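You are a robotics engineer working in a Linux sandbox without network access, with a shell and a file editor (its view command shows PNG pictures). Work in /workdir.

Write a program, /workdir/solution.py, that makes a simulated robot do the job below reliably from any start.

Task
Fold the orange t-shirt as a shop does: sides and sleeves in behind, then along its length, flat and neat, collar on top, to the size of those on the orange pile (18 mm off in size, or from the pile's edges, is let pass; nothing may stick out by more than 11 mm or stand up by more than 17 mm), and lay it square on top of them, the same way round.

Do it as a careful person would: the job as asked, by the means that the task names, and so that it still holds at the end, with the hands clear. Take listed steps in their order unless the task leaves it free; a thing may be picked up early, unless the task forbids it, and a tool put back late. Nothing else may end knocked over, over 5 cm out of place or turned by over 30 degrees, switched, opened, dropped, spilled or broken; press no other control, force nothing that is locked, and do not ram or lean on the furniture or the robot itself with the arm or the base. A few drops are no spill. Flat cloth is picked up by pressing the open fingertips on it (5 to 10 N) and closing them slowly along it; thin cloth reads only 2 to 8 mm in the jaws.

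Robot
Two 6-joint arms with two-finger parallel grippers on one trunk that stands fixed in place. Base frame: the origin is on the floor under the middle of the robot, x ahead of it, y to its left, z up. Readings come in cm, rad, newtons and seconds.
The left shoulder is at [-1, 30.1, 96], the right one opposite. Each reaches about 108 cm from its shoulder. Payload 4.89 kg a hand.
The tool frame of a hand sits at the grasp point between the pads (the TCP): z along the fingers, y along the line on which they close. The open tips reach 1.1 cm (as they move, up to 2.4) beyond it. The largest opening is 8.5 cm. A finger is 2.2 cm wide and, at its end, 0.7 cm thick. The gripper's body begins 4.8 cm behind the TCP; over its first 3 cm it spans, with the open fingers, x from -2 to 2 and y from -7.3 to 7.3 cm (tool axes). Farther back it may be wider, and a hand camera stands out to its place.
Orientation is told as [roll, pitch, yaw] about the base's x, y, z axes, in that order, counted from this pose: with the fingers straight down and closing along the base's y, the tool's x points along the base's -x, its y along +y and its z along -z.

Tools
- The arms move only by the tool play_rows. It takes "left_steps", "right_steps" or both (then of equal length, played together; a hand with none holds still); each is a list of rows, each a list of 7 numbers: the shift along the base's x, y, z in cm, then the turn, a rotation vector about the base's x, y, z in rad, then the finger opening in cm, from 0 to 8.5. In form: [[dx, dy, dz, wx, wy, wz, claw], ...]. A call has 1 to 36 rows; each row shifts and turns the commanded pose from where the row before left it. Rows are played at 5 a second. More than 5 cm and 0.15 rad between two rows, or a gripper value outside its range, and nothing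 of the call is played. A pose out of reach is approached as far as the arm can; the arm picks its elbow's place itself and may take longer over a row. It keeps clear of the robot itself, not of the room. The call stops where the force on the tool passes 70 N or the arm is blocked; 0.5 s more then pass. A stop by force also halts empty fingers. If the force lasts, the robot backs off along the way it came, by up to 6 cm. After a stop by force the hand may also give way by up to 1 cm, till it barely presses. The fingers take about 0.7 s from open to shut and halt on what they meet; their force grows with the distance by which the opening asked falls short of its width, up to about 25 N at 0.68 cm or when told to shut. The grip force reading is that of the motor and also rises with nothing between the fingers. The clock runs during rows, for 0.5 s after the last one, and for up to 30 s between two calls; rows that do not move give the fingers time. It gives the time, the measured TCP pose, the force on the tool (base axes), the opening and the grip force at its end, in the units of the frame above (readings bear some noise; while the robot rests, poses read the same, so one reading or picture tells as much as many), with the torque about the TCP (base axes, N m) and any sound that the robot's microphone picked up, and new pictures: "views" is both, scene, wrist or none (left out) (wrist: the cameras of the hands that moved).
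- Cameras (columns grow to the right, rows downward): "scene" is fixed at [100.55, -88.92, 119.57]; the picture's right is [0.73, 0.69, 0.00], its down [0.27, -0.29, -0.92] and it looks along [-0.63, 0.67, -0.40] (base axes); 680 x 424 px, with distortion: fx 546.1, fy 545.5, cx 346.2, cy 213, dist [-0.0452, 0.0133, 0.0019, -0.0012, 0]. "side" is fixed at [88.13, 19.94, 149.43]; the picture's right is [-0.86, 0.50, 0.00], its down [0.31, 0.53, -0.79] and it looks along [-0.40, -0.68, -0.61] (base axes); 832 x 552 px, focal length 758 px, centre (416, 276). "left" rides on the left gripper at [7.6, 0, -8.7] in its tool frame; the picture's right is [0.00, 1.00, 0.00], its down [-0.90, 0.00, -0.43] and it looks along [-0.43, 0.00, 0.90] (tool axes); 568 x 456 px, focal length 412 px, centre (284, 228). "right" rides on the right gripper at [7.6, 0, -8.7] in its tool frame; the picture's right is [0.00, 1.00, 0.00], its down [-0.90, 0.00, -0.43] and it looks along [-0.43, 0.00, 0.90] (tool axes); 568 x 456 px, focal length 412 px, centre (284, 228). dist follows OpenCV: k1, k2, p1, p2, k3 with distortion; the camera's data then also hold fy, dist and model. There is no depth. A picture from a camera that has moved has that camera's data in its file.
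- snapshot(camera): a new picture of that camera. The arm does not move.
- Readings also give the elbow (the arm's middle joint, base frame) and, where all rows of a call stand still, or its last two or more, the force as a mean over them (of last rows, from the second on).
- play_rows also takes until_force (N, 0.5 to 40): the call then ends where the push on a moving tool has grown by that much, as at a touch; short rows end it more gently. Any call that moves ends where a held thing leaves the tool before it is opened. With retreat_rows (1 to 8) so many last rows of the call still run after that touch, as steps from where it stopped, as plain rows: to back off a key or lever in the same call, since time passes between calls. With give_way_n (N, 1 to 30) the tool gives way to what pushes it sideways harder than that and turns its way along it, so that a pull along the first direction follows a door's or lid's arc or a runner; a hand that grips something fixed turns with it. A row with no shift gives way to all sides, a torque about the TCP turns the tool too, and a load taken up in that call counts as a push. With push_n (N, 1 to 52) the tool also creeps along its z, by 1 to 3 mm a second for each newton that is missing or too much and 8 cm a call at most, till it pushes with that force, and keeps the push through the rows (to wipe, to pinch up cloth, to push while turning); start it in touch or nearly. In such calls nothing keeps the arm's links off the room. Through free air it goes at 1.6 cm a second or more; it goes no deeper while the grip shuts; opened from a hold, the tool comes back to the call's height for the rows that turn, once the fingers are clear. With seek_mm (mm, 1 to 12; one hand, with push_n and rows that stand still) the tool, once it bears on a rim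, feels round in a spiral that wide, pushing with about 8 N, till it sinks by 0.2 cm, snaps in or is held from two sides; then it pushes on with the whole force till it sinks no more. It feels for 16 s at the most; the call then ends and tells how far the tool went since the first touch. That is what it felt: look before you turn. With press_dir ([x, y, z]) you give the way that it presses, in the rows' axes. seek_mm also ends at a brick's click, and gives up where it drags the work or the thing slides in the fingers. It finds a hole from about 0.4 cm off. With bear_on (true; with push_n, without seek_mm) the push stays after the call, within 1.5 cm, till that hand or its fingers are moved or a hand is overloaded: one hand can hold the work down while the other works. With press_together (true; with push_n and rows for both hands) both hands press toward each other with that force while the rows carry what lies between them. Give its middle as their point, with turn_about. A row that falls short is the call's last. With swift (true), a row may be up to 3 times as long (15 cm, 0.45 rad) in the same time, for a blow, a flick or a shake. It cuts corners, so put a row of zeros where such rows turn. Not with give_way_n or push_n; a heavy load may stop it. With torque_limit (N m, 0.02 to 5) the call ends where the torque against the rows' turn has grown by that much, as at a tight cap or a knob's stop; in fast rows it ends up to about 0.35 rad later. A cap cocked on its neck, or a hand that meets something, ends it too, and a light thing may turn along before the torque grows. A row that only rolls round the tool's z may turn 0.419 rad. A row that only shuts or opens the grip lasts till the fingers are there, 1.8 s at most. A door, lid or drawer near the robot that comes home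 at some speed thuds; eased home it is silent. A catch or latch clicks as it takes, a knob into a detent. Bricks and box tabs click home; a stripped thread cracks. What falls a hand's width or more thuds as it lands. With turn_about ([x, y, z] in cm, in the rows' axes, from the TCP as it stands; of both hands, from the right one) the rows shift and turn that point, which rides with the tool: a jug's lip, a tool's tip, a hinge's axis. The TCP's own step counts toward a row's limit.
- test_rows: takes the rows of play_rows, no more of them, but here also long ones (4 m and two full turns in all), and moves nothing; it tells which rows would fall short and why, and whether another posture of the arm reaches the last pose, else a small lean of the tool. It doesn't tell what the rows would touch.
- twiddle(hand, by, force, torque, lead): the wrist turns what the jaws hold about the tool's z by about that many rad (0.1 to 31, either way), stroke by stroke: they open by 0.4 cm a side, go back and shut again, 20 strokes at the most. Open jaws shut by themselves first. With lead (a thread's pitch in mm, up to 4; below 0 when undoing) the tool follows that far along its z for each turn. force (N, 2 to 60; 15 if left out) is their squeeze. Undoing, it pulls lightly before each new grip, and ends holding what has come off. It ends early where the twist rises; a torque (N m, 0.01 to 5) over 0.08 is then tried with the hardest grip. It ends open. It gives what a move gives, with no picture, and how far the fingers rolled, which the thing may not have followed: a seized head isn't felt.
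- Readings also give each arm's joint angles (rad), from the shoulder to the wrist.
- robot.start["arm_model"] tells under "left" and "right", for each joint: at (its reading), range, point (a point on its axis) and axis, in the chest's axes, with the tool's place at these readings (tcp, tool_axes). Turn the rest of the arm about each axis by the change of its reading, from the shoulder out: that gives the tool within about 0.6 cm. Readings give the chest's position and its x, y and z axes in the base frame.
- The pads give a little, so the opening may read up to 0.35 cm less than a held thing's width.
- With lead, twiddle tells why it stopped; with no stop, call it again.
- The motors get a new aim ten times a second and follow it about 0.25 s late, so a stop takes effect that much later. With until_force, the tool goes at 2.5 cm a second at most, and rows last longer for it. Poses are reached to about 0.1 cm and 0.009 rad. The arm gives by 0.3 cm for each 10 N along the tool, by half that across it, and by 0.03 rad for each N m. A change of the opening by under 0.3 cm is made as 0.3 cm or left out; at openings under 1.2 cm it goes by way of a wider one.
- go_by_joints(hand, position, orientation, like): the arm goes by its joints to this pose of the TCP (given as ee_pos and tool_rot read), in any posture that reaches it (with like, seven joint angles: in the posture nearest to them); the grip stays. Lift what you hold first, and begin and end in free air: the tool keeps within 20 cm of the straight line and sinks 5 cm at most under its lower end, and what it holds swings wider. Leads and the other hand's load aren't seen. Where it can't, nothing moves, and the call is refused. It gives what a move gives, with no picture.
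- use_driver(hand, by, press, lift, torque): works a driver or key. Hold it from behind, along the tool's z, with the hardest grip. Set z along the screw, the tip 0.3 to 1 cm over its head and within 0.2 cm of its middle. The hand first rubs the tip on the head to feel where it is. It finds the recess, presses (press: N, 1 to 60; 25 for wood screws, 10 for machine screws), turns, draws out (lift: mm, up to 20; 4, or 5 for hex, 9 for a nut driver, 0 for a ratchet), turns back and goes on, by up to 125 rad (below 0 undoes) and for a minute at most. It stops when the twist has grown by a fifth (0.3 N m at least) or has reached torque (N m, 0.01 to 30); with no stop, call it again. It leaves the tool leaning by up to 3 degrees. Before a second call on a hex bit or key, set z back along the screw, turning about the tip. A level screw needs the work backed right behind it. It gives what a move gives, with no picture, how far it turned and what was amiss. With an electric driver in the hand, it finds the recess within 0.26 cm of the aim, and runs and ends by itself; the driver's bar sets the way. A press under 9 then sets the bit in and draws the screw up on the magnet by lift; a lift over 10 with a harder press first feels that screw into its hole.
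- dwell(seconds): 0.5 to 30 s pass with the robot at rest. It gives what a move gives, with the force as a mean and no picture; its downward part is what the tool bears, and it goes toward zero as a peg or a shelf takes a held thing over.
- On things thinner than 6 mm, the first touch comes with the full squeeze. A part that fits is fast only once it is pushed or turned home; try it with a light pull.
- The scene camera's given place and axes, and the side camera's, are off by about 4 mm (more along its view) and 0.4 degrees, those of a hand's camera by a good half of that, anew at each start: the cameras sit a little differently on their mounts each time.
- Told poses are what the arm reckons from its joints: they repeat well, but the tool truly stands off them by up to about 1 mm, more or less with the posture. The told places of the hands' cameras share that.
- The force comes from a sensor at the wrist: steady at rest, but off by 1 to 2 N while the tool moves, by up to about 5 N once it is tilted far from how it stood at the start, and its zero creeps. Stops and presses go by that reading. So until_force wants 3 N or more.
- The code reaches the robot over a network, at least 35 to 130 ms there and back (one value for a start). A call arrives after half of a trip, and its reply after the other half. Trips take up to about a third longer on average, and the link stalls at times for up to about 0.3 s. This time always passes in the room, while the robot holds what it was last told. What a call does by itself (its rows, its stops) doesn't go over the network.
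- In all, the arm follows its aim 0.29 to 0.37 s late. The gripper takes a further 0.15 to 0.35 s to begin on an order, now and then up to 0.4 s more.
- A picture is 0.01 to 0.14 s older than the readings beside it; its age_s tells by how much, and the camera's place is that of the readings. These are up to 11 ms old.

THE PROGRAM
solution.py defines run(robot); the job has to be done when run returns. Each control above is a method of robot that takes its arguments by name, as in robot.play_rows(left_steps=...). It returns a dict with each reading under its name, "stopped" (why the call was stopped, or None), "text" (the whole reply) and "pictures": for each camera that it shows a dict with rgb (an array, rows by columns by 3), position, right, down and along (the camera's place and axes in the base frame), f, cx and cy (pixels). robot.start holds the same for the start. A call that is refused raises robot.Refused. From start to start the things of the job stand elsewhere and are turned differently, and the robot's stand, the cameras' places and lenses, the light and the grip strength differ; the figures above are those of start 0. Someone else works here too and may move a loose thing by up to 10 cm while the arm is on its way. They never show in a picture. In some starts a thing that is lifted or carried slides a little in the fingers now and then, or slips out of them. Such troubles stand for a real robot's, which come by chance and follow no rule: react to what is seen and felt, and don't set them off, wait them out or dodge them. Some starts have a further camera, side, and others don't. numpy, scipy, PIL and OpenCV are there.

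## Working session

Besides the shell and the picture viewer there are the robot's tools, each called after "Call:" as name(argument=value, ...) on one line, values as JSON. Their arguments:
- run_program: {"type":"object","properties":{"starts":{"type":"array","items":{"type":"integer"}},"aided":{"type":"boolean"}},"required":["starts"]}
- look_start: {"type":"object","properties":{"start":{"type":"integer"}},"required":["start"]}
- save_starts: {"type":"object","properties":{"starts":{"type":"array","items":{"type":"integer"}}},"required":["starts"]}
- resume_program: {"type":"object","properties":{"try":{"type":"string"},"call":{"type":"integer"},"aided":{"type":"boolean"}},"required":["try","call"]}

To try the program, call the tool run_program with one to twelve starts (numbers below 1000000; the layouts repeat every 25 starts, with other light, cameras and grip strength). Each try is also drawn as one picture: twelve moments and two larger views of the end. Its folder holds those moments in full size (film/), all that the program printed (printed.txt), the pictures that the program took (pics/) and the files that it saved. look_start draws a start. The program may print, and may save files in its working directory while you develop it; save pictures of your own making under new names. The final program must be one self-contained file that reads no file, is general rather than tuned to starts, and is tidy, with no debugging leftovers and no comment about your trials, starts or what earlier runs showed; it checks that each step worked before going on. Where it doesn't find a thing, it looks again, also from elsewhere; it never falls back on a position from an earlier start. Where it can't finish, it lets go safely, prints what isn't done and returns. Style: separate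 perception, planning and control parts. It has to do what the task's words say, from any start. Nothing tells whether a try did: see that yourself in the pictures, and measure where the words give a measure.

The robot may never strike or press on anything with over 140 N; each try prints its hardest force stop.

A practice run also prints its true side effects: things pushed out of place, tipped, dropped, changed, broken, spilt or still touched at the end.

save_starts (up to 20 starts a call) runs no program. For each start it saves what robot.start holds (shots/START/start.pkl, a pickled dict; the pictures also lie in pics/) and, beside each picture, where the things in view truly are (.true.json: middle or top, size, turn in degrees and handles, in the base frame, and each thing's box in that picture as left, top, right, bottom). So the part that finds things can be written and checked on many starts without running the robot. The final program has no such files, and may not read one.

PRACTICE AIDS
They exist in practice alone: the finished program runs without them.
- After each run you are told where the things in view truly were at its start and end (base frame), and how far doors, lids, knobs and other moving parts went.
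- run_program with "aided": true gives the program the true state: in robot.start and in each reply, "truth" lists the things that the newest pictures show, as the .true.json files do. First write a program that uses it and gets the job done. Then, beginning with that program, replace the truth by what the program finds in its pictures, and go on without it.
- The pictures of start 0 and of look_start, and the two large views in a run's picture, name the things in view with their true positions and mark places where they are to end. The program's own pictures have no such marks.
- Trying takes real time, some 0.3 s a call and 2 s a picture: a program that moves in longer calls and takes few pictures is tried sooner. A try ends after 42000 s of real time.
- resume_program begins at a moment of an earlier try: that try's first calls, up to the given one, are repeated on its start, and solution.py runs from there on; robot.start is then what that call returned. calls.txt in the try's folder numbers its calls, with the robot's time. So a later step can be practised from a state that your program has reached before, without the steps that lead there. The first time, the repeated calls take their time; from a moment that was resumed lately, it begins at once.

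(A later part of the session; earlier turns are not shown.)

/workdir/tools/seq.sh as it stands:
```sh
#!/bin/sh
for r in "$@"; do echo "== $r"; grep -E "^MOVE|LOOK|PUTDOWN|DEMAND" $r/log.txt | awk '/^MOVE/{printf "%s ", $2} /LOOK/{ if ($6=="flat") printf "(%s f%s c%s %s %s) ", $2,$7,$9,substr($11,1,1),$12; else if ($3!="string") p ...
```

```bash
cd /workdir; sh tools/seq.sh runs/040_start* 2>&1 | cut -c1-900; cat tools/sel.py; for s in 200 202 205 210 213 215 218 219 223 206 221; do ls runs/040_start$s/relief*.png | tail -1; done > /tmp/l; python3 tools/sel.py 3 290 $(cat /tmp/l)
```

```text
== runs/040_start200
(1) string ends (3 f0.615 c0.818 N ) hem (4 f0.784 c0.913 F ) hem (5 f0.821 c0.913 T ) hem (6 f0.887 c0.92 T ) side (7 f0.926 c0.944 F FLAT) cuffs (8 f0.758 c0.939 N ) hem (9 f0.932 c0.933 F FLAT) cuffs (10 f0.825 c0.902 F ) hem (11 f0.913 c0.914 T FLAT) crease (12) side (13) length (14) (15) stack !PUT[] 
== runs/040_start202
(1) string ends (3 f0.653 c0.874 N ) hem (4 f0.9 c0.913 F FLAT) hem (5 f0.944 c0.962 T FLAT) crease (6) side (7) length (8) stack !PUT[] 
== runs/040_start205
(1) string ends (3 f0.563 c0.708 N ) string ends (5 f0.708 c0.939 N ) hem (6 f0.912 c0.927 F FLAT) hem (7 f0.921 c0.933 T FLAT) crease (8) !PUT[] (9) hem (10 f0.776 c0.912 T ) side (11 f0.923 c0.923 T FLAT) crease (12) side (13) length (14) stack !PUT[] 
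== runs/040_start206
(1) string ends (3 f0.503 c0.664 N ) string ends (5 f0.786 c0.922 N ) cuffs (6 f0.781 c0.955 N ) hem (7 f0.895 c0.919 F FLAT) hem (8 f0.932 c0.951 T FLAT) crease (9) side (10) drawing (11) length (12) !PUT[] (13) string string ends (16 f0.667 c0.895 N ) hem (17 f0.922 c0.943 F FLAT) hem !PUT[pinch] (18 f0.931 c0.951 F FLAT) hem !PUT[pinch] (19 f0.932 c0.952 F FLAT) string ends (21 f0.753 c0.95 N ) cuffs (22 f0.775 c0.964 N ) hem (23 f0.863 c0.922 T ) side (24 f0.895 c0.93 F ) side (25 f0.94 c0.945 T FLAT) crease (26) side (27) drawing (28) length (29) stack !PUT[] 
== runs/040_start210
(1) string string ends (4 f0.558 c0.667 N ) string ends (6 f0.594 c0.698 N ) string ends (8 f0.643 c0.824 N ) hem (9 f0.665 c0.848 N ) hem (10 f0.907 c0.936 F ) side (11 f0.949 c0.949 T FLAT) crease (12) side (13) length (14) stack !PUT[] 
== runs/040_start212
(1) string string ends (4 f0.703 c0.943 N ) cuffs (5 f0.756 c0.916 T ) hem (6 f0.907 c0.925 T FLAT) crease (7) side (8) drawing (9) length !PUT[pinch] (10) !PUT[] (11) cuffs (12 f0.597 c0.84 N ) hem (13 f0.824 c0.893 T ) hem (14 f0.904 c0.927 T FLAT) crease (15) side (16) drawing !PUT[pinch] (17) drawing !PUT[] (18) string ends (20 f0.636 c0.878 N ) hem (21 f0.765 c0.947 T ) hem (22 f0.922 c0.947 T FLAT) crease (23) !PUT[] (24) hem (25 f0.779 c0.859 N ) hem (26 f0.797 c0.882 T ) string ends (28 f0.781 c0.956 T ) cuffs (29 f0.783 c0.945 N ) hem (30 f0.809 c0.918 T ) side (31 f0.921 c0.925 F FLAT) cuffs (32 f0.738 c0.91 N ) hem (33 f0.827 c0.919 F ) cuffs (34 f0.761 c0.908 T ) hem (35 f0.879 c0.912 T ) hem !PUT[place] (36 f0.88 c0.913 T ) hem !PUT[place] (37 f0.88 c0.915 T ) string !PUT[] 
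== runs/040_start213
(1) string ends (3 f0.544 c0.647 N ) string !PUT[in] string ends (6 f0.542 c0.66 N ) string ends (8 f0.699 c0.928 N ) hem (9 f0.905 c0.918 T FLAT) crease (10) side (11) length !PUT[pinch] (12) length (13) stack !PUT[] 
== runs/040_start215
(1) string ends (3 f0.623 c0.804 N ) side (4 f0.845 c0.951 F ) cuffs (5 f0.781 c0.946 N ) hem (6 f0.913 c0.928 F FLAT) hem (7 f0.93 c0.949 T FLAT) crease (8) side (9) length !PUT[pinch] (10) length (11) stack !PUT[] 
== runs/040_start218
(1) string string ends (4 f0.699 c0.928 N ) hem (5 f0.85 c0.91 F ) hem (6 f0.925 c0.953 T FLAT) crease (7) side (8) length (9) stack !PUT[] 
== runs/040_start219
(1) string string ends (4 f0.705 c0.949 N ) cuffs (5 f0.754 c0.929 N ) hem (6 f0.918 c0.938 F FLAT) hem (7 f0.918 c0.948 T FLAT) crease (8) side (9) length (10) stack !PUT[] 
== runs/040_start221
(1) string ends (3 f0.682 c0.886 N ) hem (4 f0.858 c0.94 N FLAT) hem (5 f0.91 c0.937 T FLAT) crease (6) side (7) length (8) stack !PUT[] unstack (10) string string ends (13 f0.712 c0.902 N ) hem (14 f0.706 c0.876 N ) cuffs (15 f0.779 c0.932 N ) side (16 f0.829 c0.894 F ) cuffs (17 f0.769 c0.944 N ) hem (18 f0.908 c0.931 T FLAT) crease (19) !PUT[] (20) hem (21 f0.778 c0.886 N ) hem (22 f0.811 c0.894 N FLAT) hem (23 f0.788 c0.878 F ) side (24 f0.867 c0.911 F ) cuffs (25 f0.822 c0.926 F ) hem (26 f0.901 c0.916 T FLAT) crease (27) !PUT[] 
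== runs/040_start223
(1) string string ends (4 f0.72 c0.899 N ) side (5 f0.895 c0.928 T ) cuffs (6 f0.781 c0.934 T ) hem (7 f0.899 c0.911 T FLAT) crease (8) side (9) length (10) stack !PUT[] 
import sys; sys.path.insert(0,'tools')
from vz import *
# usage: sel.py cols height files...  : crops round the shirt
cols,h=int(sys.argv[1]),int(sys.argv[2]); ims=[]
for f in sys.argv[3:]:
    im=cv2.imread(f)[...,::-1]
    if im.shape[:2]==(448,832):
        r_,g_=im[...,0].astype(int),im[...,1].astype(int); m=(r_-g_>0.25*(r_+g_))&(r_>40)
        n,lab,st,ce=cv2.connectedComponentsWithStats(m.astype(np.uint8))
        ok=[i for i in range(1,n) if st[i,4]>2500]
        i=min(ok,key=lambda i:ce[i,0]); c=int(np.clip(st[i,0]+st[i,2]/2-130,0,832-260)); r=int(np.clip(st[i,1]+st[i,3]/2-130,0,448-260))
        im=cv2.resize(im[r:r+260,c:c+260],None,fx=2,fy=2,interpolation=cv2.INTER_CUBIC)
    ims.append(label(im,f.split('/')[1][:3]+' '+f.split('/')[1][9:]+' '+os.path.basename(f)[3:-4]))
save('view/m.jpg',tile(ims,cols,h))
```

View /workdir/view/m.jpg

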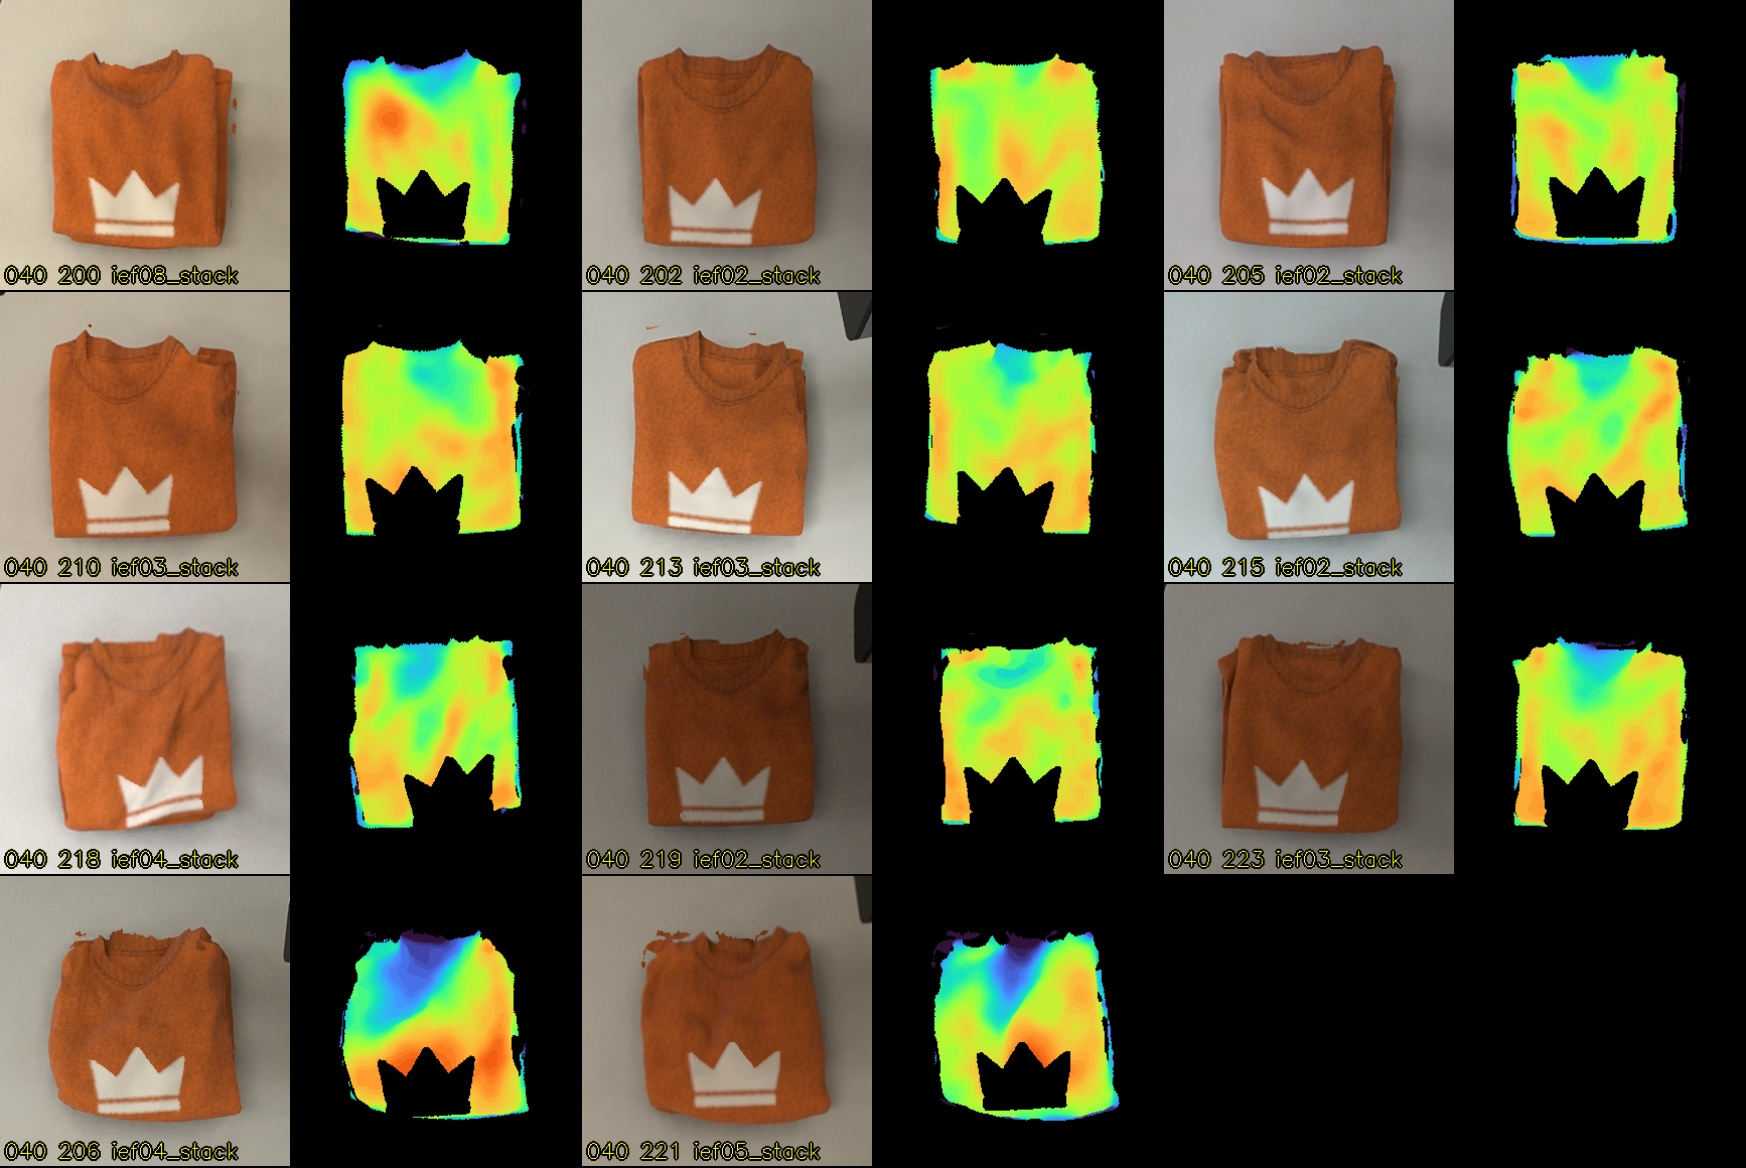

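```bash
cd /workdir; for s in 213 215; do echo == $s; grep -n -B5 -A4 -E 'passed|70 N|force on the tool (passed|rose)' runs/040_start$s/log.txt | grep -v snap | sed 's/the force on the tool changed by as much as was asked; the commanded pose now lies on the row.s line, as far along as the tool got/TOUCH/' | cut -c1-420; done
```

```text
== 213
61-MOVE string {'left': ([35.9, 40.9], [68.5, -5.4, 75.4])} way [ 0. -1.] slack 0.0
62-#51 [1206s] t=100.9 n=12   R[44.0,-38.3,118.4] [0.0,0.0,0.0] F[0.2,-0.2,-0.2] o8.53 g0.1
63-#52 [1208s] t=104.4 n=14   L[35.9,40.9,80.0] [0.0,-0.0,1.4] F[-0.6,-0.7,0.3] o4.61 g0.1
64-#53 [1218s] t=106.5 n=7 {'until_force': 6.0}  L[35.9,40.9,76.5] [0.0,-0.0,1.4] F[-0.6,-0.6,0.1] o4.61 g0.1
65-#54 [1232s] t=107.8 n=3 {'push_n': 6.0}  L[35.9,40.9,76.2] [0.0,-0.0,1.4] F[-0.9,-0.6,6.9] o4.64 g0.2
66:#55 [1294s] t=111.0 n=4  stopped in row 4 (left hand): the force on the tool passed its limit at 86 N (the readings are from after the stop); the commanded pose is now the measured one L[36.0,40.9,76.6] [0.0,0.0,1.4] F[1.7,0.8,3.7] o0.36 g29.6
67:#56 [1306s] t=111.6 n=23  stopped in row 1 (left hand): the force on the tool passed its limit at 78 N (the readings are from after the stop); the commanded pose is now the measured one L[35.9,40.9,76.5] [0.0,0.0,1.4] F[-0.1,-0.4,1.9] o0.36 g30.1
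68:PUTDOWN stopped in row 1 (left hand): the force on the tool passed its limit at 78 N (the readings are from after the stop); the commanded pose is now the measured one
69-#57 [1350s] t=115.8 n=4   L[35.9,40.9,76.5] [0.0,-0.0,1.4] F[-0.4,-0.3,0.3] o4.97 g0.0
70-#58 [1352s] t=117.9 n=7   L[35.9,40.8,85.6] [0.0,-0.0,1.4] F[-0.4,-0.7,0.3] o4.97 g0.1
71-#59 [1354s] t=121.5 n=14   L[39.0,35.6,124.2] [-0.0,0.43,-0.0] F[-0.6,-0.3,-0.2] o8.53 g0.0 R[38.9,5.6,124.2] [-0.0,0.42,0.0] F[0.2,-1.3,-0.5] o8.53 g0.0
== 215
60-  LOOK 3 ends area 931 flat 0.623 creased 0.804 face_up None 
61-MOVE side {'left': ([34.9, 29.6], [80.3, 30.9, 75.3]), 'right': ([65.8, 14.7], [86.2, -2.4, 75.3])} way [0.98 0.17] slack 0.5
62-#51 [1238s] t=104.1 n=13   L[34.9,29.7,80.0] [-0.0,-0.0,-1.07] F[0.0,0.1,0.7] o4.6 g0.0 R[65.8,14.7,79.9] [0.0,-0.0,0.46] F[0.1,0.1,0.4] o4.64 g0.0
63-#52 [1261s] t=106.1 n=7 {'until_force': 6.0}  L[35.0,29.7,76.5] [-0.0,-0.0,-1.06] F[0.0,0.0,0.2] o4.6 g0.1 R[65.8,14.7,76.4] [0.0,-0.0,0.46] F[-0.3,-0.1,1.8] o4.64 g0.7
64-#53 [1284s] t=107.4 n=3 {'push_n': 6.0}  L[35.0,29.6,76.1] [-0.0,0.0,-1.06] F[0.1,0.1,6.3] o4.6 g0.1 R[65.8,14.7,76.4] [0.0,-0.0,0.46] F[-0.9,-0.8,6.3] o4.64 g0.7
65:#54 [1330s] t=109.7 n=4  stopped in row 3 (left hand): the force on the tool passed its limit at 71 N (the readings are from after the stop); the commanded pose is now the measured one L[35.0,29.6,76.4] [-0.0,0.0,-1.06] F[0.2,0.7,1.5] o0.52 g28.0 R[65.8,14.8,76.7] [-0.0,-0.0,0.46] F[-0.4,0.2,1.7] o0.4 g27.8
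66-#55 [1440s] t=115.3 n=25   L[27.1,21.6,129.4] [0.0,0.0,-1.39] F[0.0,0.0,0.2] o0.48 g27.9 R[33.0,-11.8,129.3] [0.0,0.0,-1.4] F[0.2,0.5,-0.1] o0.4 g28.1
67-#56 [1519s] t=120.2 n=21   L[80.2,31.1,77.7] [0.0,0.0,-1.4] F[-0.5,-0.1,0.1] o0.48 g27.3 R[86.2,-2.7,77.7] [0.0,0.0,-1.4] F[-1.0,-0.2,-0.1] o0.4 g28.4
68-#57 [1544s] t=122.3 n=3   L[80.3,31.2,77.8] [0.0,0.0,-1.4] F[-0.2,0.9,0.0] o3.2 g0.1 R[86.2,-2.6,77.8] [0.0,0.0,-1.4] F[-0.3,-0.3,-0.1] o3.24 g0.1
69-#58 [1565s] t=124.6 n=8   L[82.1,31.4,86.8] [0.0,0.0,-1.4] F[0.3,-0.7,-0.5] o3.2 g0.0 R[87.8,-2.4,86.9] [0.09,0.02,-1.4] F[-0.1,0.1,0.2] o3.24 g0.1
```

```bash
cd /workdir; cat tools/ststats.py; python3 tools/ststats.py 40 14 | sed 's/the force on the tool changed by as much as was asked; the commanded pose now lies on the row.s line, as far along as the tool got/TOUCH/' | cut -c1-300 | head -120
```

```text
import re,glob,sys,ast,numpy as np
for d in sorted(glob.glob('runs/0*')):
    if int(d[5:8])<int(sys.argv[1]): continue
    try: L=open(d+'/log.txt').read().split('\n')
    except: continue
    for i,l in enumerate(L):
        if l.startswith('MOVE stack'):
            print('==',d[5:],l[:150])
            n=0
            for k in L[i+1:]:
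                if k.startswith('#') and 'snap' not in k and 'R[' in k and 'L[' in k:
                    n+=1
                    if n<=int(sys.argv[2]): print('    ',re.sub(r'\[\d+s\] ','',k)[:260])
                if 'TRUE corners' in k: print(k); break
                if k.startswith('MOVE'): break
== 040_start200 MOVE stack {'left': ([96.6, -4.3], [72.1, -38.4, 80.3]), 'right': ([87.5, -17.8], [77.2, -53.8, 80.3])} way [0.95 0.32] slack 0.0
     #235 t=522.3 n=27   L[95.7,-6.7,80.3] [0.22,0.58,-2.96] F[-0.1,1.0,-0.3] o5.51 g0.0 R[89.8,-19.6,80.2] [0.08,-0.2,1.01] F[0.0,0.6,-0.2] o5.51 g0.1
     #236 t=524.4 n=7 {'until_force': 10.0}  L[95.7,-6.7,77.3] [0.21,0.58,-2.96] F[-0.7,2.9,7.3] o5.6 g1.8 R[89.9,-19.6,76.7] [0.08,-0.2,1.01] F[-0.2,0.0,0.6] o5.51 g0.3
     #237 t=526.5 n=3 {'push_n': 10.0}  L[95.8,-6.7,77.1] [0.22,0.59,-2.96] F[0.7,3.2,5.7] o5.51 g1.6 R[89.9,-19.5,76.4] [0.08,-0.2,1.01] F[-2.0,-3.0,10.4] o5.6 g1.9
     #238 t=528.9 n=5   L[95.3,-4.6,77.3] [0.22,0.58,-2.96] F[-0.9,-1.1,4.6] o0.52 g13.8 R[88.4,-18.5,76.9] [0.31,-0.2,0.99] F[-0.4,2.4,9.0] o0.61 g33.2
     #245 t=549.0 n=33   L[54.1,-43.3,101.8] [0.46,-0.27,-2.22] F[0.9,-1.3,-2.7] o0.72 g23.0 R[59.8,-60.2,102.2] [0.0,-0.18,1.89] F[-0.8,2.2,-0.8] o0.52 g29.8
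     #246 t=552.3 n=13   L[71.4,-37.2,82.4] [0.58,-0.24,-2.21] F[0.6,-1.2,-1.7] o0.72 g23.7 R[77.4,-54.2,82.7] [0.0,-0.17,1.9] F[-1.8,2.4,0.0] o0.52 g29.8
     #247 t=554.2 n=6   L[71.4,-37.2,84.1] [0.58,-0.24,-2.21] F[0.6,1.4,-2.4] o8.0 g0.0 R[77.4,-54.2,82.7] [-0.0,-0.18,1.89] F[-0.5,0.3,-0.6] o8.03 g0.2
     #248 t=556.3 n=7   L[71.3,-37.1,93.1] [0.63,-0.24,-2.22] F[0.3,1.3,-2.7] o8.0 g0.1 R[77.3,-54.2,91.8] [-0.0,-0.18,1.89] F[-0.3,0.1,-0.9] o8.03 g0.1
  TRUE corners in pile frame [[12.2, -9.2], [-8.8, -11.3], [-10.9, 9.6], [10.8, 12.2]] neck [ 1.4 10.9] 78.3 top 81.5
== 040_start202 MOVE stack {'left': ([77.2, 8.7], [59.4, -20.9, 80.2]), 'right': ([63.3, 0.2], [64.4, -36.4, 80.2])} way [0.95 0.31] slack 0.0
     #124 t=261.0 n=23   L[79.1,6.4,80.1] [-0.09,-0.18,-2.58] F[-0.1,-0.1,-0.3] o5.52 g0.1 R[64.6,-2.4,80.2] [0.08,-0.18,0.55] F[-1.1,0.3,0.1] o5.52 g0.0
     #125 t=263.9 n=7 {'until_force': 10.0}  L[79.1,6.3,76.8] [-0.09,-0.18,-2.58] F[-0.9,0.1,1.2] o5.55 g0.0 R[64.5,-2.4,76.7] [0.08,-0.18,0.55] F[-0.5,0.7,2.0] o5.52 g0.7
     #126 t=265.2 n=3 {'push_n': 10.0}  L[79.0,6.4,76.5] [-0.09,-0.18,-2.58] F[0.7,0.8,7.6] o5.64 g2.2 R[64.6,-2.4,76.5] [0.08,-0.18,0.55] F[-0.9,0.2,7.6] o5.61 g1.9
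     #127 t=267.9 n=5   L[78.2,7.9,77.0] [-0.31,-0.18,-2.56] F[-1.8,1.4,9.7] o0.84 g21.0 R[63.6,-0.9,77.0] [0.3,-0.18,0.53] F[-1.6,0.7,6.5] o0.84 g17.1
     #128 t=274.9 n=31   L[42.1,-26.1,101.6] [0.0,-0.17,-1.26] F[0.3,-0.9,-0.3] o0.75 g19.3 R[47.4,-42.3,101.7] [-0.0,-0.18,1.88] F[-0.6,0.6,-0.5] o0.75 g14.6
     #129 t=278.2 n=13   L[59.3,-20.4,82.6] [-0.0,-0.18,-1.25] F[0.2,-0.8,0.5] o0.75 g19.4 R[64.5,-36.8,82.6] [0.0,-0.17,1.89] F[-1.1,0.3,0.7] o0.75 g15.6
     #130 t=282.6 n=6   L[59.3,-20.4,82.6] [-0.0,-0.17,-1.25] F[0.7,-0.3,-0.3] o8.04 g0.0 R[64.5,-36.8,82.7] [0.0,-0.17,1.89] F[-0.6,-0.4,-0.1] o8.04 g0.2
     #131 t=284.7 n=7   L[59.3,-20.4,91.6] [-0.0,-0.18,-1.25] F[0.4,-0.2,-0.5] o8.04 g0.0 R[64.5,-36.8,91.6] [0.0,-0.17,1.89] F[-0.7,0.1,-0.8] o8.04 g0.1
  TRUE corners in pile frame [[10.3, -11.4], [-10.1, -11.1], [-9.1, 10.9], [10.8, 10.2]] neck [ 0.5 10.6] 80.1 top 81.1
== 040_start205 MOVE stack {'left': ([67.4, 4.9], [55.0, -19.8, 80.2]), 'right': ([53.9, -3.1], [57.5, -35.4, 80.2])} way [0.99 0.16] slack 0.0
     #204 t=444.6 n=24   L[69.0,2.6,80.4] [-0.08,-0.19,-2.64] F[-0.5,0.3,1.6] o5.51 g0.0 R[54.9,-6.0,80.3] [0.09,-0.19,0.48] F[-0.9,0.4,-0.1] o5.51 g0.1
     #205 t=446.8 n=7 {'until_force': 10.0}  L[69.0,2.6,76.8] [-0.08,-0.19,-2.64] F[-0.9,0.6,2.0] o5.58 g0.3 R[54.9,-5.9,76.7] [0.09,-0.19,0.48] F[-0.5,0.5,0.8] o5.51 g0.7
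     #206 t=448.1 n=3 {'push_n': 10.0}  L[69.0,2.6,76.6] [-0.09,-0.18,-2.64] F[-0.4,0.6,6.5] o5.58 g1.0 R[55.0,-5.9,76.3] [0.08,-0.19,0.48] F[-4.9,-3.9,14.2] o5.68 g3.9
     #207 t=450.9 n=5   L[68.2,4.2,77.1] [-0.3,-0.18,-2.62] F[-0.8,-0.1,5.8] o0.82 g22.3 R[54.2,-4.4,76.7] [0.31,-0.19,0.46] F[-0.6,-1.6,9.6] o0.88 g26.1
     #208 t=457.4 n=29   L[37.1,-22.4,101.8] [0.0,-0.19,-1.41] F[0.5,-0.1,0.7] o0.65 g18.2 R[40.0,-38.8,101.7] [0.0,-0.18,1.73] F[-0.5,0.4,-0.9] o0.75 g21.9
     #209 t=460.7 n=13   L[55.0,-19.4,82.6] [-0.0,-0.19,-1.4] F[0.3,0.2,1.9] o0.65 g18.1 R[57.6,-35.8,82.6] [-0.0,-0.18,1.74] F[-0.5,0.5,-0.2] o0.75 g22.0
     #210 t=463.9 n=6   L[55.0,-19.4,82.6] [-0.0,-0.19,-1.4] F[0.7,0.1,1.5] o8.09 g0.0 R[57.6,-35.8,82.7] [-0.0,-0.18,1.74] F[-0.2,-0.2,-1.0] o7.99 g0.1
     #211 t=466.0 n=7   L[54.9,-19.3,91.6] [-0.0,-0.18,-1.4] F[0.1,-0.2,0.9] o8.09 g0.0 R[57.6,-35.8,91.6] [0.0,-0.19,1.74] F[-0.1,0.3,-0.8] o7.99 g0.0
  TRUE corners in pile frame [[10.3, -11.3], [-9.6, -11.6], [-8.5, 11.4], [10.5, 10.5]] neck [ 1.  11.8] 78.3 top 80.9
== 040_start206 MOVE stack {'left': ([90.4, 18.5], [88.0, -20.8, 80.2]), 'right': ([75.9, 11.0], [90.0, -37.1, 80.2])} way [0.99 0.12] slack 0.0
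     #418 t=909.5 n=23   L[91.9,16.3,80.2] [0.01,0.02,-2.55] F[0.1,-0.4,0.0] o5.51 g0.0 R[77.2,8.5,80.3] [0.06,-0.18,0.59] F[-0.2,-0.3,-0.1] o5.48 g0.0
     #419 t=911.6 n=7 {'until_force': 10.0}  L[91.9,16.3,76.8] [0.01,0.02,-2.55] F[-0.3,-0.3,2.5] o5.56 g0.6 R[77.3,8.5,76.8] [0.06,-0.18,0.59] F[0.2,-0.8,0.3] o5.51 g0.4
     #420 t=912.9 n=3 {'push_n': 10.0}  L[91.9,16.4,76.7] [0.01,0.02,-2.55] F[-0.9,-0.1,7.3] o5.59 g1.6 R[77.4,8.6,76.3] [0.06,-0.18,0.59] F[-2.3,-1.6,8.9] o5.56 g2.7
     #421 t=915.5 n=5   L[90.7,18.1,77.3] [-0.01,0.02,-2.56] F[-0.3,-1.2,4.3] o0.49 g38.4 R[76.5,10.0,76.7] [0.28,-0.18,0.57] F[1.0,-0.8,6.8] o0.65 g32.0
     #428 t=934.4 n=33   L[70.5,-22.2,101.3] [0.07,-0.26,-1.46] F[-0.2,-0.3,-0.2] o0.24 g38.5 R[72.5,-39.6,101.2] [0.0,-0.17,1.69] F[0.2,-0.2,-0.4] o0.57 g30.2
     #429 t=938.5 n=13   L[87.2,-19.8,82.3] [0.34,-0.48,-1.53] F[-0.6,0.3,0.2] o0.24 g39.1 R[90.0,-37.5,82.6] [-0.0,-0.18,1.7] F[-0.7,-0.1,0.0] o0.57 g30.0
     #430 t=940.4 n=6   L[87.2,-19.9,83.2] [0.34,-0.48,-1.53] F[-0.1,-0.1,-0.4] o7.99 g0.0 R[90.0,-37.5,82.7] [-0.0,-0.18,1.7] F[-0.5,-0.3,-0.4] o8.05 g0.1
     #431 t=942.5 n=7   L[87.1,-19.8,92.0] [0.39,-0.52,-1.55] F[-0.1,0.4,-0.5] o7.99 g0.1 R[90.0,-37.5,91.7] [-0.0,-0.18,1.7] F[0.0,-0.2,-0.4] o8.05 g0.2
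  TRUE corners in pile frame [[10.6, -9.8], [-11.8, -11.6], [-10.6, 8.7], [9.9, 7.9]] neck [-0.3 10.1] 78.3 top 81.7
== 040_start210 MOVE stack {'left': ([82.7, 12.9], [61.1, -13.5, 80.4]), 'right': ([68.0, 5.0], [67.5, -28.9, 80.4])} way [0.92 0.38] slack 0.0
     #212 t=474.6 n=23   L[84.5,10.5,80.3] [-0.09,-0.18,-2.59] F[0.4,-0.8,-0.3] o5.48 g0.0 R[69.2,2.4,80.2] [0.08,-0.17,0.53] F[0.1,-0.4,-0.7] o5.52 g0.1
     #213 t=476.6 n=7 {'until_force': 10.0}  L[84.4,10.5,76.8] [-0.09,-0.18,-2.59] F[0.9,-0.4,0.9] o5.48 g0.3 R[69.2,2.4,76.8] [0.08,-0.17,0.53] F[-0.5,0.2,1.6] o5.52 g0.3
     #214 t=477.9 n=3 {'push_n': 10.0}  L[84.4,10.5,76.4] [-0.1,-0.17,-2.59] F[0.9,-0.5,8.1] o5.56 g1.7 R[69.3,2.6,76.5] [0.08,-0.17,0.53] F[-1.8,-0.8,7.1] o5.6 g2.0
     #215 t=480.6 n=5   L[83.4,12.0,77.0] [-0.32,-0.17,-2.57] F[0.3,1.3,10.4] o0.68 g18.7 R[68.5,3.9,77.0] [0.3,-0.17,0.52] F[0.4,-2.1,6.9] o0.76 g25.4
     #216 t=487.3 n=30   L[44.9,-19.9,101.4] [0.0,-0.17,-1.18] F[-0.9,-1.1,-1.1] o0.48 g26.9 R[51.2,-35.9,101.5] [0.0,-0.17,1.96] F[-0.3,0.1,-0.6] o0.68 g23.1
     #217 t=491.4 n=13   L[60.9,-13.0,82.8] [0.0,-0.17,-1.18] F[-1.4,-1.3,0.3] o0.48 g27.2 R[67.6,-29.2,82.8] [-0.0,-0.17,1.96] F[-0.7,-0.2,-0.3] o0.68 g23.7
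     #218 t=496.4 n=6   L[60.9,-13.0,82.8] [0.0,-0.17,-1.18] F[-1.0,-0.9,-0.6] o8.04 g0.0 R[67.6,-29.3,82.9] [-0.0,-0.17,1.96] F[-0.4,-0.2,-0.5] o8.0 g0.1
     #219 t=498.5 n=7   L[60.9,-13.0,91.8] [0.0,-0.17,-1.18] F[-1.3,-0.9,-1.1] o8.04 g0.0 R[67.6,-29.3,91.8] [-0.0,-0.17,1.96] F[-0.1,0.1,-0.5] o8.0 g0.1
  TRUE corners in pile frame [[11.0, -12.6], [-11.4, -11.1], [-11.6, 10.3], [11.3, 9.9]] neck [ 2.2 10.8] 78.6 top 80.9
== 040_start213 MOVE stack {'left': ([80.0, 9.8], [64.3, -22.6, 80.3]), 'right': ([67.3, 0.4], [61.5, -38.2, 80.3])} way [ 0.98 -0.18] slack 0.0
     #197 t=415.6 n=23   L[81.9,7.7,80.2] [-0.07,-0.19,-2.54] F[-0.1,-1.0,0.2] o5.51 g0.1 R[68.6,-2.3,80.2] [0.09,-0.19,0.58] F[-0.1,0.3,0.1] o5.51 g0.1
     #198 t=417.7 n=7 {'until_force': 10.0}  L[81.9,7.7,76.8] [-0.07,-0.19,-2.54] F[-0.5,-0.7,1.9] o5.54 g0.9 R[68.7,-2.3,76.7] [0.09,-0.19,0.58] F[-0.4,-0.3,0.5] o5.51 g0.2
     #199 t=419.0 n=3 {'push_n': 10.0}  L[81.9,7.7,76.6] [-0.08,-0.18,-2.54] F[0.6,-0.3,7.5] o5.62 g0.8 R[68.7,-2.2,76.4] [0.08,-0.19,0.58] F[-3.8,-4.4,11.2] o5.65 g3.1
     #200 t=421.6 n=5   L[80.9,9.2,77.0] [-0.29,-0.18,-2.52] F[-1.1,0.1,7.3] o0.83 g24.0 R[67.7,-0.7,76.8] [0.31,-0.19,0.56] F[-1.0,-0.3,7.6] o0.79 g23.3
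     #201 t=427.9 n=28   L[47.4,-19.2,101.0] [0.0,-0.19,-1.75] F[0.0,-1.4,-0.3] o0.79 g23.1 R[44.4,-35.6,101.0] [-0.0,-0.18,1.39] F[-0.2,0.5,-0.5] o0.72 g20.2
     #202 t=431.0 n=12   L[64.4,-22.2,82.7] [-0.01,-0.18,-1.75] F[-0.6,-0.7,0.7] o0.79 g23.1 R[61.4,-38.6,82.6] [0.0,-0.18,1.39] F[-0.6,0.0,0.3] o0.72 g19.9
     #203 t=434.3 n=6   L[64.4,-22.2,82.6] [-0.01,-0.18,-1.75] F[-0.1,-0.8,0.4] o7.99 g0.0 R[61.4,-38.6,82.7] [0.0,-0.18,1.39] F[-0.3,-0.1,0.3] o7.99 g0.2
     #204 t=436.5 n=7   L[64.4,-22.2,91.7] [0.01,-0.18,-1.75] F[-0.3,-0.8,0.2] o8.03 g0.0 R[61.4,-38.6,91.7] [0.0,-0.18,1.39] F[-0.4,0.0,-0.1] o7.99 g0.0
  TRUE corners in pile frame [[-9.4, -12.1], [-9.8, 10.7], [10.4, 11.6], [11.6, -9.9]] neck [-1.8 11.2] 79.1 top 81.1
== 040_start215 MOVE stack {'left': ([81.2, 3.8], [58.1, -31.2, 80.2]), 'right': ([67.5, -3.9], [59.0, -46.9, 80.2])} way [1.   0.06] slack 0.0
     #168 t=370.6 n=23   L[82.9,1.6,80.3] [-0.0,-0.14,-2.61] F[0.2,0.4,0.8] o5.48 g0.1 R[68.6,-6.4,80.2] [0.08,-0.18,0.53] F[-0.4,0.0,0.6] o5.52 g0.1
     #169 t=372.7 n=7 {'until_force': 10.0}  L[82.9,1.6,77.0] [-0.01,-0.14,-2.61] F[-0.9,0.3,3.9] o5.52 g0.4 R[68.6,-6.4,76.8] [0.08,-0.19,0.53] F[-0.5,0.2,5.8] o5.56 g0.9
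     #170 t=374.0 n=3 {'push_n': 10.0}  L[82.9,1.6,76.9] [-0.01,-0.13,-2.61] F[-0.5,0.1,8.5] o5.56 g1.6 R[68.7,-6.4,76.8] [0.09,-0.19,0.53] F[-1.6,-0.1,9.0] o5.6 g2.4
     #171 t=376.6 n=5   L[82.0,3.4,77.3] [-0.09,-0.14,-2.6] F[-0.5,0.1,7.2] o0.48 g8.2 R[67.8,-5.0,77.2] [0.3,-0.19,0.5] F[0.0,0.2,8.0] o0.72 g17.3
     #178 t=395.2 n=32   L[39.4,-31.9,102.5] [-0.0,-0.18,-1.52] F[0.1,-0.2,0.2] o0.52 g3.8 R[40.4,-48.5,102.5] [0.0,-0.18,1.63] F[-0.3,0.5,0.0] o0.6 g13.8
     #179 t=398.5 n=13   L[58.1,-30.7,82.6] [0.0,-0.19,-1.51] F[-0.2,-0.3,1.5] o0.52 g4.1 R[59.1,-47.3,82.6] [0.0,-0.18,1.63] F[-0.8,-0.3,1.3] o0.6 g13.9
     #180 t=401.8 n=6   L[58.1,-30.7,82.6] [0.0,-0.19,-1.51] F[0.0,0.1,0.6] o8.0 g0.0 R[59.1,-47.3,82.6] [-0.0,-0.19,1.63] F[-0.2,-0.1,0.7] o8.0 g0.0
     #181 t=403.9 n=7   L[58.1,-30.7,91.6] [0.0,-0.18,-1.51] F[0.1,-0.4,0.1] o8.0 g0.1 R[59.1,-47.4,91.6] [-0.0,-0.18,1.63] F[-0.2,0.1,0.4] o8.0 g0.1
  TRUE corners in pile frame [[9.8, -12.2], [-11.4, -11.6], [-10.8, 9.9], [8.9, 10.4]] neck [0.5 9.4] 79.3 top 81.7
== 040_start218 MOVE stack {'left': ([71.8, 3.7], [57.3, -23.7, 80.4]), 'right': ([58.4, -4.3], [61.4, -38.7, 80.4])} way [0.96 0.27] slack 0.0
     #139 t=326.1 n=23   L[73.6,1.5,80.1] [-0.09,-0.19,-2.56] F[-0.3,-0.5,0.6] o5.51 g0.1 R[59.7,-6.9,80.2] [0.07,-0.19,0.57] F[0.5,-1.1,-0.1] o5.51 g0.1
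     #140 t=328.3 n=7 {'until_force': 10.0}  L[73.6,1.5,76.7] [-0.09,-0.19,-2.56] F[-0.3,-0.2,1.4] o5.51 g0.1 R[59.7,-6.9,76.8] [0.08,-0.19,0.57] F[1.0,-1.7,2.0] o5.51 g0.4
     #141 t=329.7 n=3 {'push_n': 10.0}  L[73.5,1.5,76.4] [-0.09,-0.19,-2.56] F[1.4,0.6,8.3] o5.55 g0.6 R[59.7,-6.9,76.6] [0.08,-0.19,0.57] F[-0.7,-1.9,7.1] o5.59 g1.7
     #142 t=332.3 n=5   L[72.6,2.9,76.7] [-0.32,-0.19,-2.54] F[0.0,-1.8,5.4] o0.42 g32.4 R[58.8,-5.4,77.1] [0.3,-0.19,0.54] F[-1.1,-1.2,7.6] o0.87 g32.7
     #149 t=351.6 n=30   L[39.8,-27.9,102.1] [-0.0,-0.19,-1.3] F[-0.3,-0.6,-0.6] o0.42 g33.0 R[44.0,-43.8,102.1] [-0.0,-0.18,1.84] F[-1.0,0.1,-1.1] o0.76 g30.2
     #150 t=355.0 n=13   L[57.2,-23.3,82.7] [-0.0,-0.19,-1.3] F[-0.6,-0.3,0.0] o0.42 g32.9 R[61.6,-39.2,82.8] [0.0,-0.19,1.84] F[-1.4,-1.0,0.4] o0.76 g30.8
     #151 t=359.4 n=6   L[57.2,-23.2,82.8] [-0.0,-0.19,-1.3] F[-0.5,-0.1,-0.3] o8.02 g0.0 R[61.6,-39.2,82.8] [0.0,-0.19,1.84] F[-0.8,-1.4,-0.4] o8.02 g0.1
     #152 t=361.6 n=7   L[57.2,-23.3,91.8] [0.0,-0.18,-1.3] F[-0.6,0.1,-0.4] o8.02 g0.1 R[61.5,-39.2,91.8] [0.0,-0.19,1.84] F[-0.5,-0.7,-1.4] o8.02 g0.0
  TRUE corners in pile frame [[9.8, -12.2], [-10.8, -9.8], [-10.1, 11.1], [10.3, 10.5]] neck [ 0.5 10.4] 79.2 top 81.2
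== 040_start219 MOVE stack {'left': ([78.7, 6.7], [56.0, -29.2, 80.3]), 'right': ([66.9, -2.7], [56.0, -44.2, 80.3])} way [ 1. -0.] slack 0.0
     #154 t=342.0 n=22   L[80.9,4.6,80.2] [-0.09,-0.2,-2.44] F[1.4,1.0,0.8] o5.51 g0.1 R[68.5,-5.1,80.2] [0.08,-0.19,0.69] F[0.1,-0.7,0.9] o5.51 g0.0
     #155 t=344.1 n=7 {'until_force': 10.0}  L[80.9,4.6,76.8] [-0.09,-0.2,-2.44] F[1.5,1.0,1.6] o5.58 g0.6 R[68.5,-5.1,76.8] [0.08,-0.2,0.69] F[0.2,-0.5,3.2] o5.51 g0.4
     #156 t=345.4 n=3 {'push_n': 10.0}  L[80.8,4.5,76.6] [-0.09,-0.2,-2.44] F[2.9,1.8,6.6] o5.61 g1.2 R[68.5,-5.0,76.5] [0.08,-0.2,0.69] F[0.2,-0.8,6.2] o5.58 g1.7
     #157 t=347.8 n=5   L[79.7,5.9,77.1] [-0.3,-0.2,-2.42] F[3.2,0.1,5.5] o0.75 g17.1 R[67.4,-3.7,77.0] [0.3,-0.2,0.66] F[-0.2,0.4,4.8] o0.75 g19.5
     #158 t=354.8 n=31   L[37.7,-28.7,102.2] [-0.0,-0.2,-1.57] F[0.5,0.3,-0.1] o0.68 g14.6 R[37.7,-44.8,102.4] [0.0,-0.19,1.57] F[0.2,-0.1,0.0] o0.71 g18.5
     #159 t=358.1 n=13   L[56.1,-28.7,82.7] [-0.0,-0.21,-1.57] F[-0.5,0.4,0.8] o0.68 g14.8 R[56.1,-44.7,82.7] [-0.0,-0.2,1.57] F[-0.9,-0.6,0.9] o0.71 g18.7
     #160 t=361.2 n=6   L[56.1,-28.7,82.7] [-0.0,-0.21,-1.57] F[0.3,0.8,0.2] o8.09 g0.1 R[56.1,-44.7,82.7] [-0.0,-0.2,1.57] F[-0.2,-1.0,0.4] o8.02 g0.1
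     #161 t=363.4 n=7   L[56.0,-28.7,91.8] [0.0,-0.19,-1.57] F[-0.3,0.2,-0.9] o8.09 g0.1 R[56.0,-44.7,91.7] [0.0,-0.2,1.57] F[0.2,-0.8,0.0] o8.02 g0.2
  TRUE corners in pile frame [[9.7, -11.9], [-10.5, -11.0], [-8.7, 11.6], [9.6, 10.5]] neck [-0.7 10.1] 80.2 top 81.8
== 040_start221 MOVE stack {'left': ([85.0, 7.8], [73.1, -38.9, 80.4]), 'right': ([70.7, -0.9], [71.1, -55.4, 80.4])} way [ 0.99 -0.12] slack 0.0
     #124 t=274.7 n=23   L[86.3,5.5,80.2] [0.0,-0.11,-2.64] F[-0.1,-0.3,0.2] o5.53 g0.0 R[71.8,-3.5,80.2] [0.08,-0.17,0.51] F[0.3,0.7,0.2] o5.53 g0.0
     #125 t=276.8 n=7 {'until_force': 10.0}  L[86.3,5.6,76.8] [0.0,-0.11,-2.64] F[-0.2,0.2,2.0] o5.53 g0.5 R[71.8,-3.5,76.8] [0.08,-0.17,0.51] F[0.5,0.9,1.4] o5.53 g0.0
     #126 t=278.2 n=3 {'push_n': 10.0}  L[86.3,5.5,76.6] [0.0,-0.11,-2.64] F[-0.1,0.5,8.4] o5.6 g1.7 R[71.8,-3.4,76.5] [0.09,-0.18,0.51] F[-1.2,0.0,7.7] o5.56 g1.8
     #127 t=280.9 n=5   L[85.3,7.3,77.1] [-0.02,-0.12,-2.63] F[0.0,-0.6,4.2] o0.4 g27.6 R[71.0,-1.9,77.0] [0.31,-0.17,0.49] F[-0.7,1.3,6.6] o0.88 g26.8
     #134 t=302.1 n=34   L[55.2,-36.0,102.0] [0.09,-0.29,-1.71] F[-0.1,-0.5,-0.7] o0.48 g5.2 R[53.2,-53.8,101.9] [-0.0,-0.17,1.44] F[0.5,0.5,-0.5] o0.75 g23.2
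     #135 t=306.4 n=13   L[72.3,-37.5,82.1] [0.49,-0.56,-1.84] F[-0.4,-0.7,-0.7] o0.48 g5.1 R[71.0,-55.8,82.8] [0.0,-0.17,1.45] F[-0.4,0.3,1.0] o0.75 g22.9
     #136 t=308.4 n=6   L[72.3,-37.5,83.5] [0.49,-0.56,-1.84] F[-0.2,-0.6,-1.0] o8.0 g0.0 R[71.0,-55.8,82.8] [0.0,-0.17,1.45] F[-0.3,0.2,0.1] o8.0 g0.0
     #137 t=310.5 n=7   L[72.3,-37.6,92.4] [0.49,-0.56,-1.84] F[-0.2,-0.6,-0.8] o8.0 g0.0 R[71.1,-55.8,91.8] [0.0,-0.17,1.45] F[-0.2,0.0,-0.2] o8.0 g0.1
  TRUE corners in pile frame [[9.8, -10.1], [-12.7, -10.4], [-8.6, 10.8], [9.1, 8.0]] neck [-2.5  9.6] 78.3 top 81.8
== 040_start223 MOVE stack {'left': ([87.5, 20.2], [67.8, -35.8, 80.4]), 'right': ([76.8, 8.0], [73.1, -51.1, 80.4])} way [0.94 0.33] slack 0.0
     #154 t=342.1 n=21   L[89.9,18.8,80.3] [-0.04,-0.17,-2.23] F[0.0,0.3,0.1] o5.52 g0.1 R[79.0,6.0,80.2] [0.07,-0.18,0.89] F[0.6,0.5,0.4] o5.52 g0.1
     #155 t=344.4 n=7 {'until_force': 10.0}  L[89.8,18.8,76.8] [-0.04,-0.17,-2.23] F[-0.6,0.5,0.7] o5.52 g0.3 R[79.0,6.0,76.8] [0.07,-0.18,0.89] F[0.9,0.7,1.7] o5.52 g0.3
     #156 t=345.8 n=3 {'push_n': 10.0}  L[89.8,18.8,76.4] [-0.05,-0.17,-2.23] F[-0.4,2.0,9.5] o5.6 g2.7 R[79.0,6.0,76.5] [0.08,-0.18,0.89] F[0.0,-0.6,7.0] o5.56 g1.8
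     #157 t=348.1 n=5   L[88.3,20.0,77.0] [-0.13,-0.16,-2.22] F[-1.6,0.6,8.1] o0.64 g25.1 R[77.7,7.0,77.0] [0.29,-0.18,0.88] F[2.4,-0.8,4.5] o0.72 g30.5
     #158 t=356.1 n=36   L[50.8,-40.8,101.3] [0.03,-0.38,-1.25] F[0.0,0.2,0.0] o0.56 g23.3 R[56.6,-57.2,101.5] [0.0,-0.18,1.9] F[0.2,1.2,-0.4] o0.64 g29.0
     #159 t=359.5 n=13   L[67.4,-34.9,82.7] [0.09,-0.42,-1.25] F[-1.1,-0.2,0.4] o0.56 g23.3 R[73.2,-51.4,82.8] [0.0,-0.18,1.9] F[-0.2,0.8,0.4] o0.64 g28.3
     #160 t=367.4 n=6   L[67.3,-34.9,82.7] [0.09,-0.42,-1.25] F[-0.5,0.0,0.3] o8.0 g0.1 R[73.2,-51.4,82.8] [0.0,-0.18,1.9] F[0.7,0.8,0.2] o8.08 g0.2
     #161 t=369.5 n=7   L[67.3,-34.9,91.7] [0.09,-0.42,-1.25] F[-0.7,0.0,0.1] o8.0 g0.0 R[73.2,-51.5,91.8] [0.0,-0.18,1.9] F[-0.1,0.4,-0.7] o8.08 g0.0
  TRUE corners in pile frame [[10.7, -12.1], [-10.4, -11.4], [-10.3, 9.8], [11.4, 8.8]] neck [-0.8 10.7] 78.3 top 81.0
```

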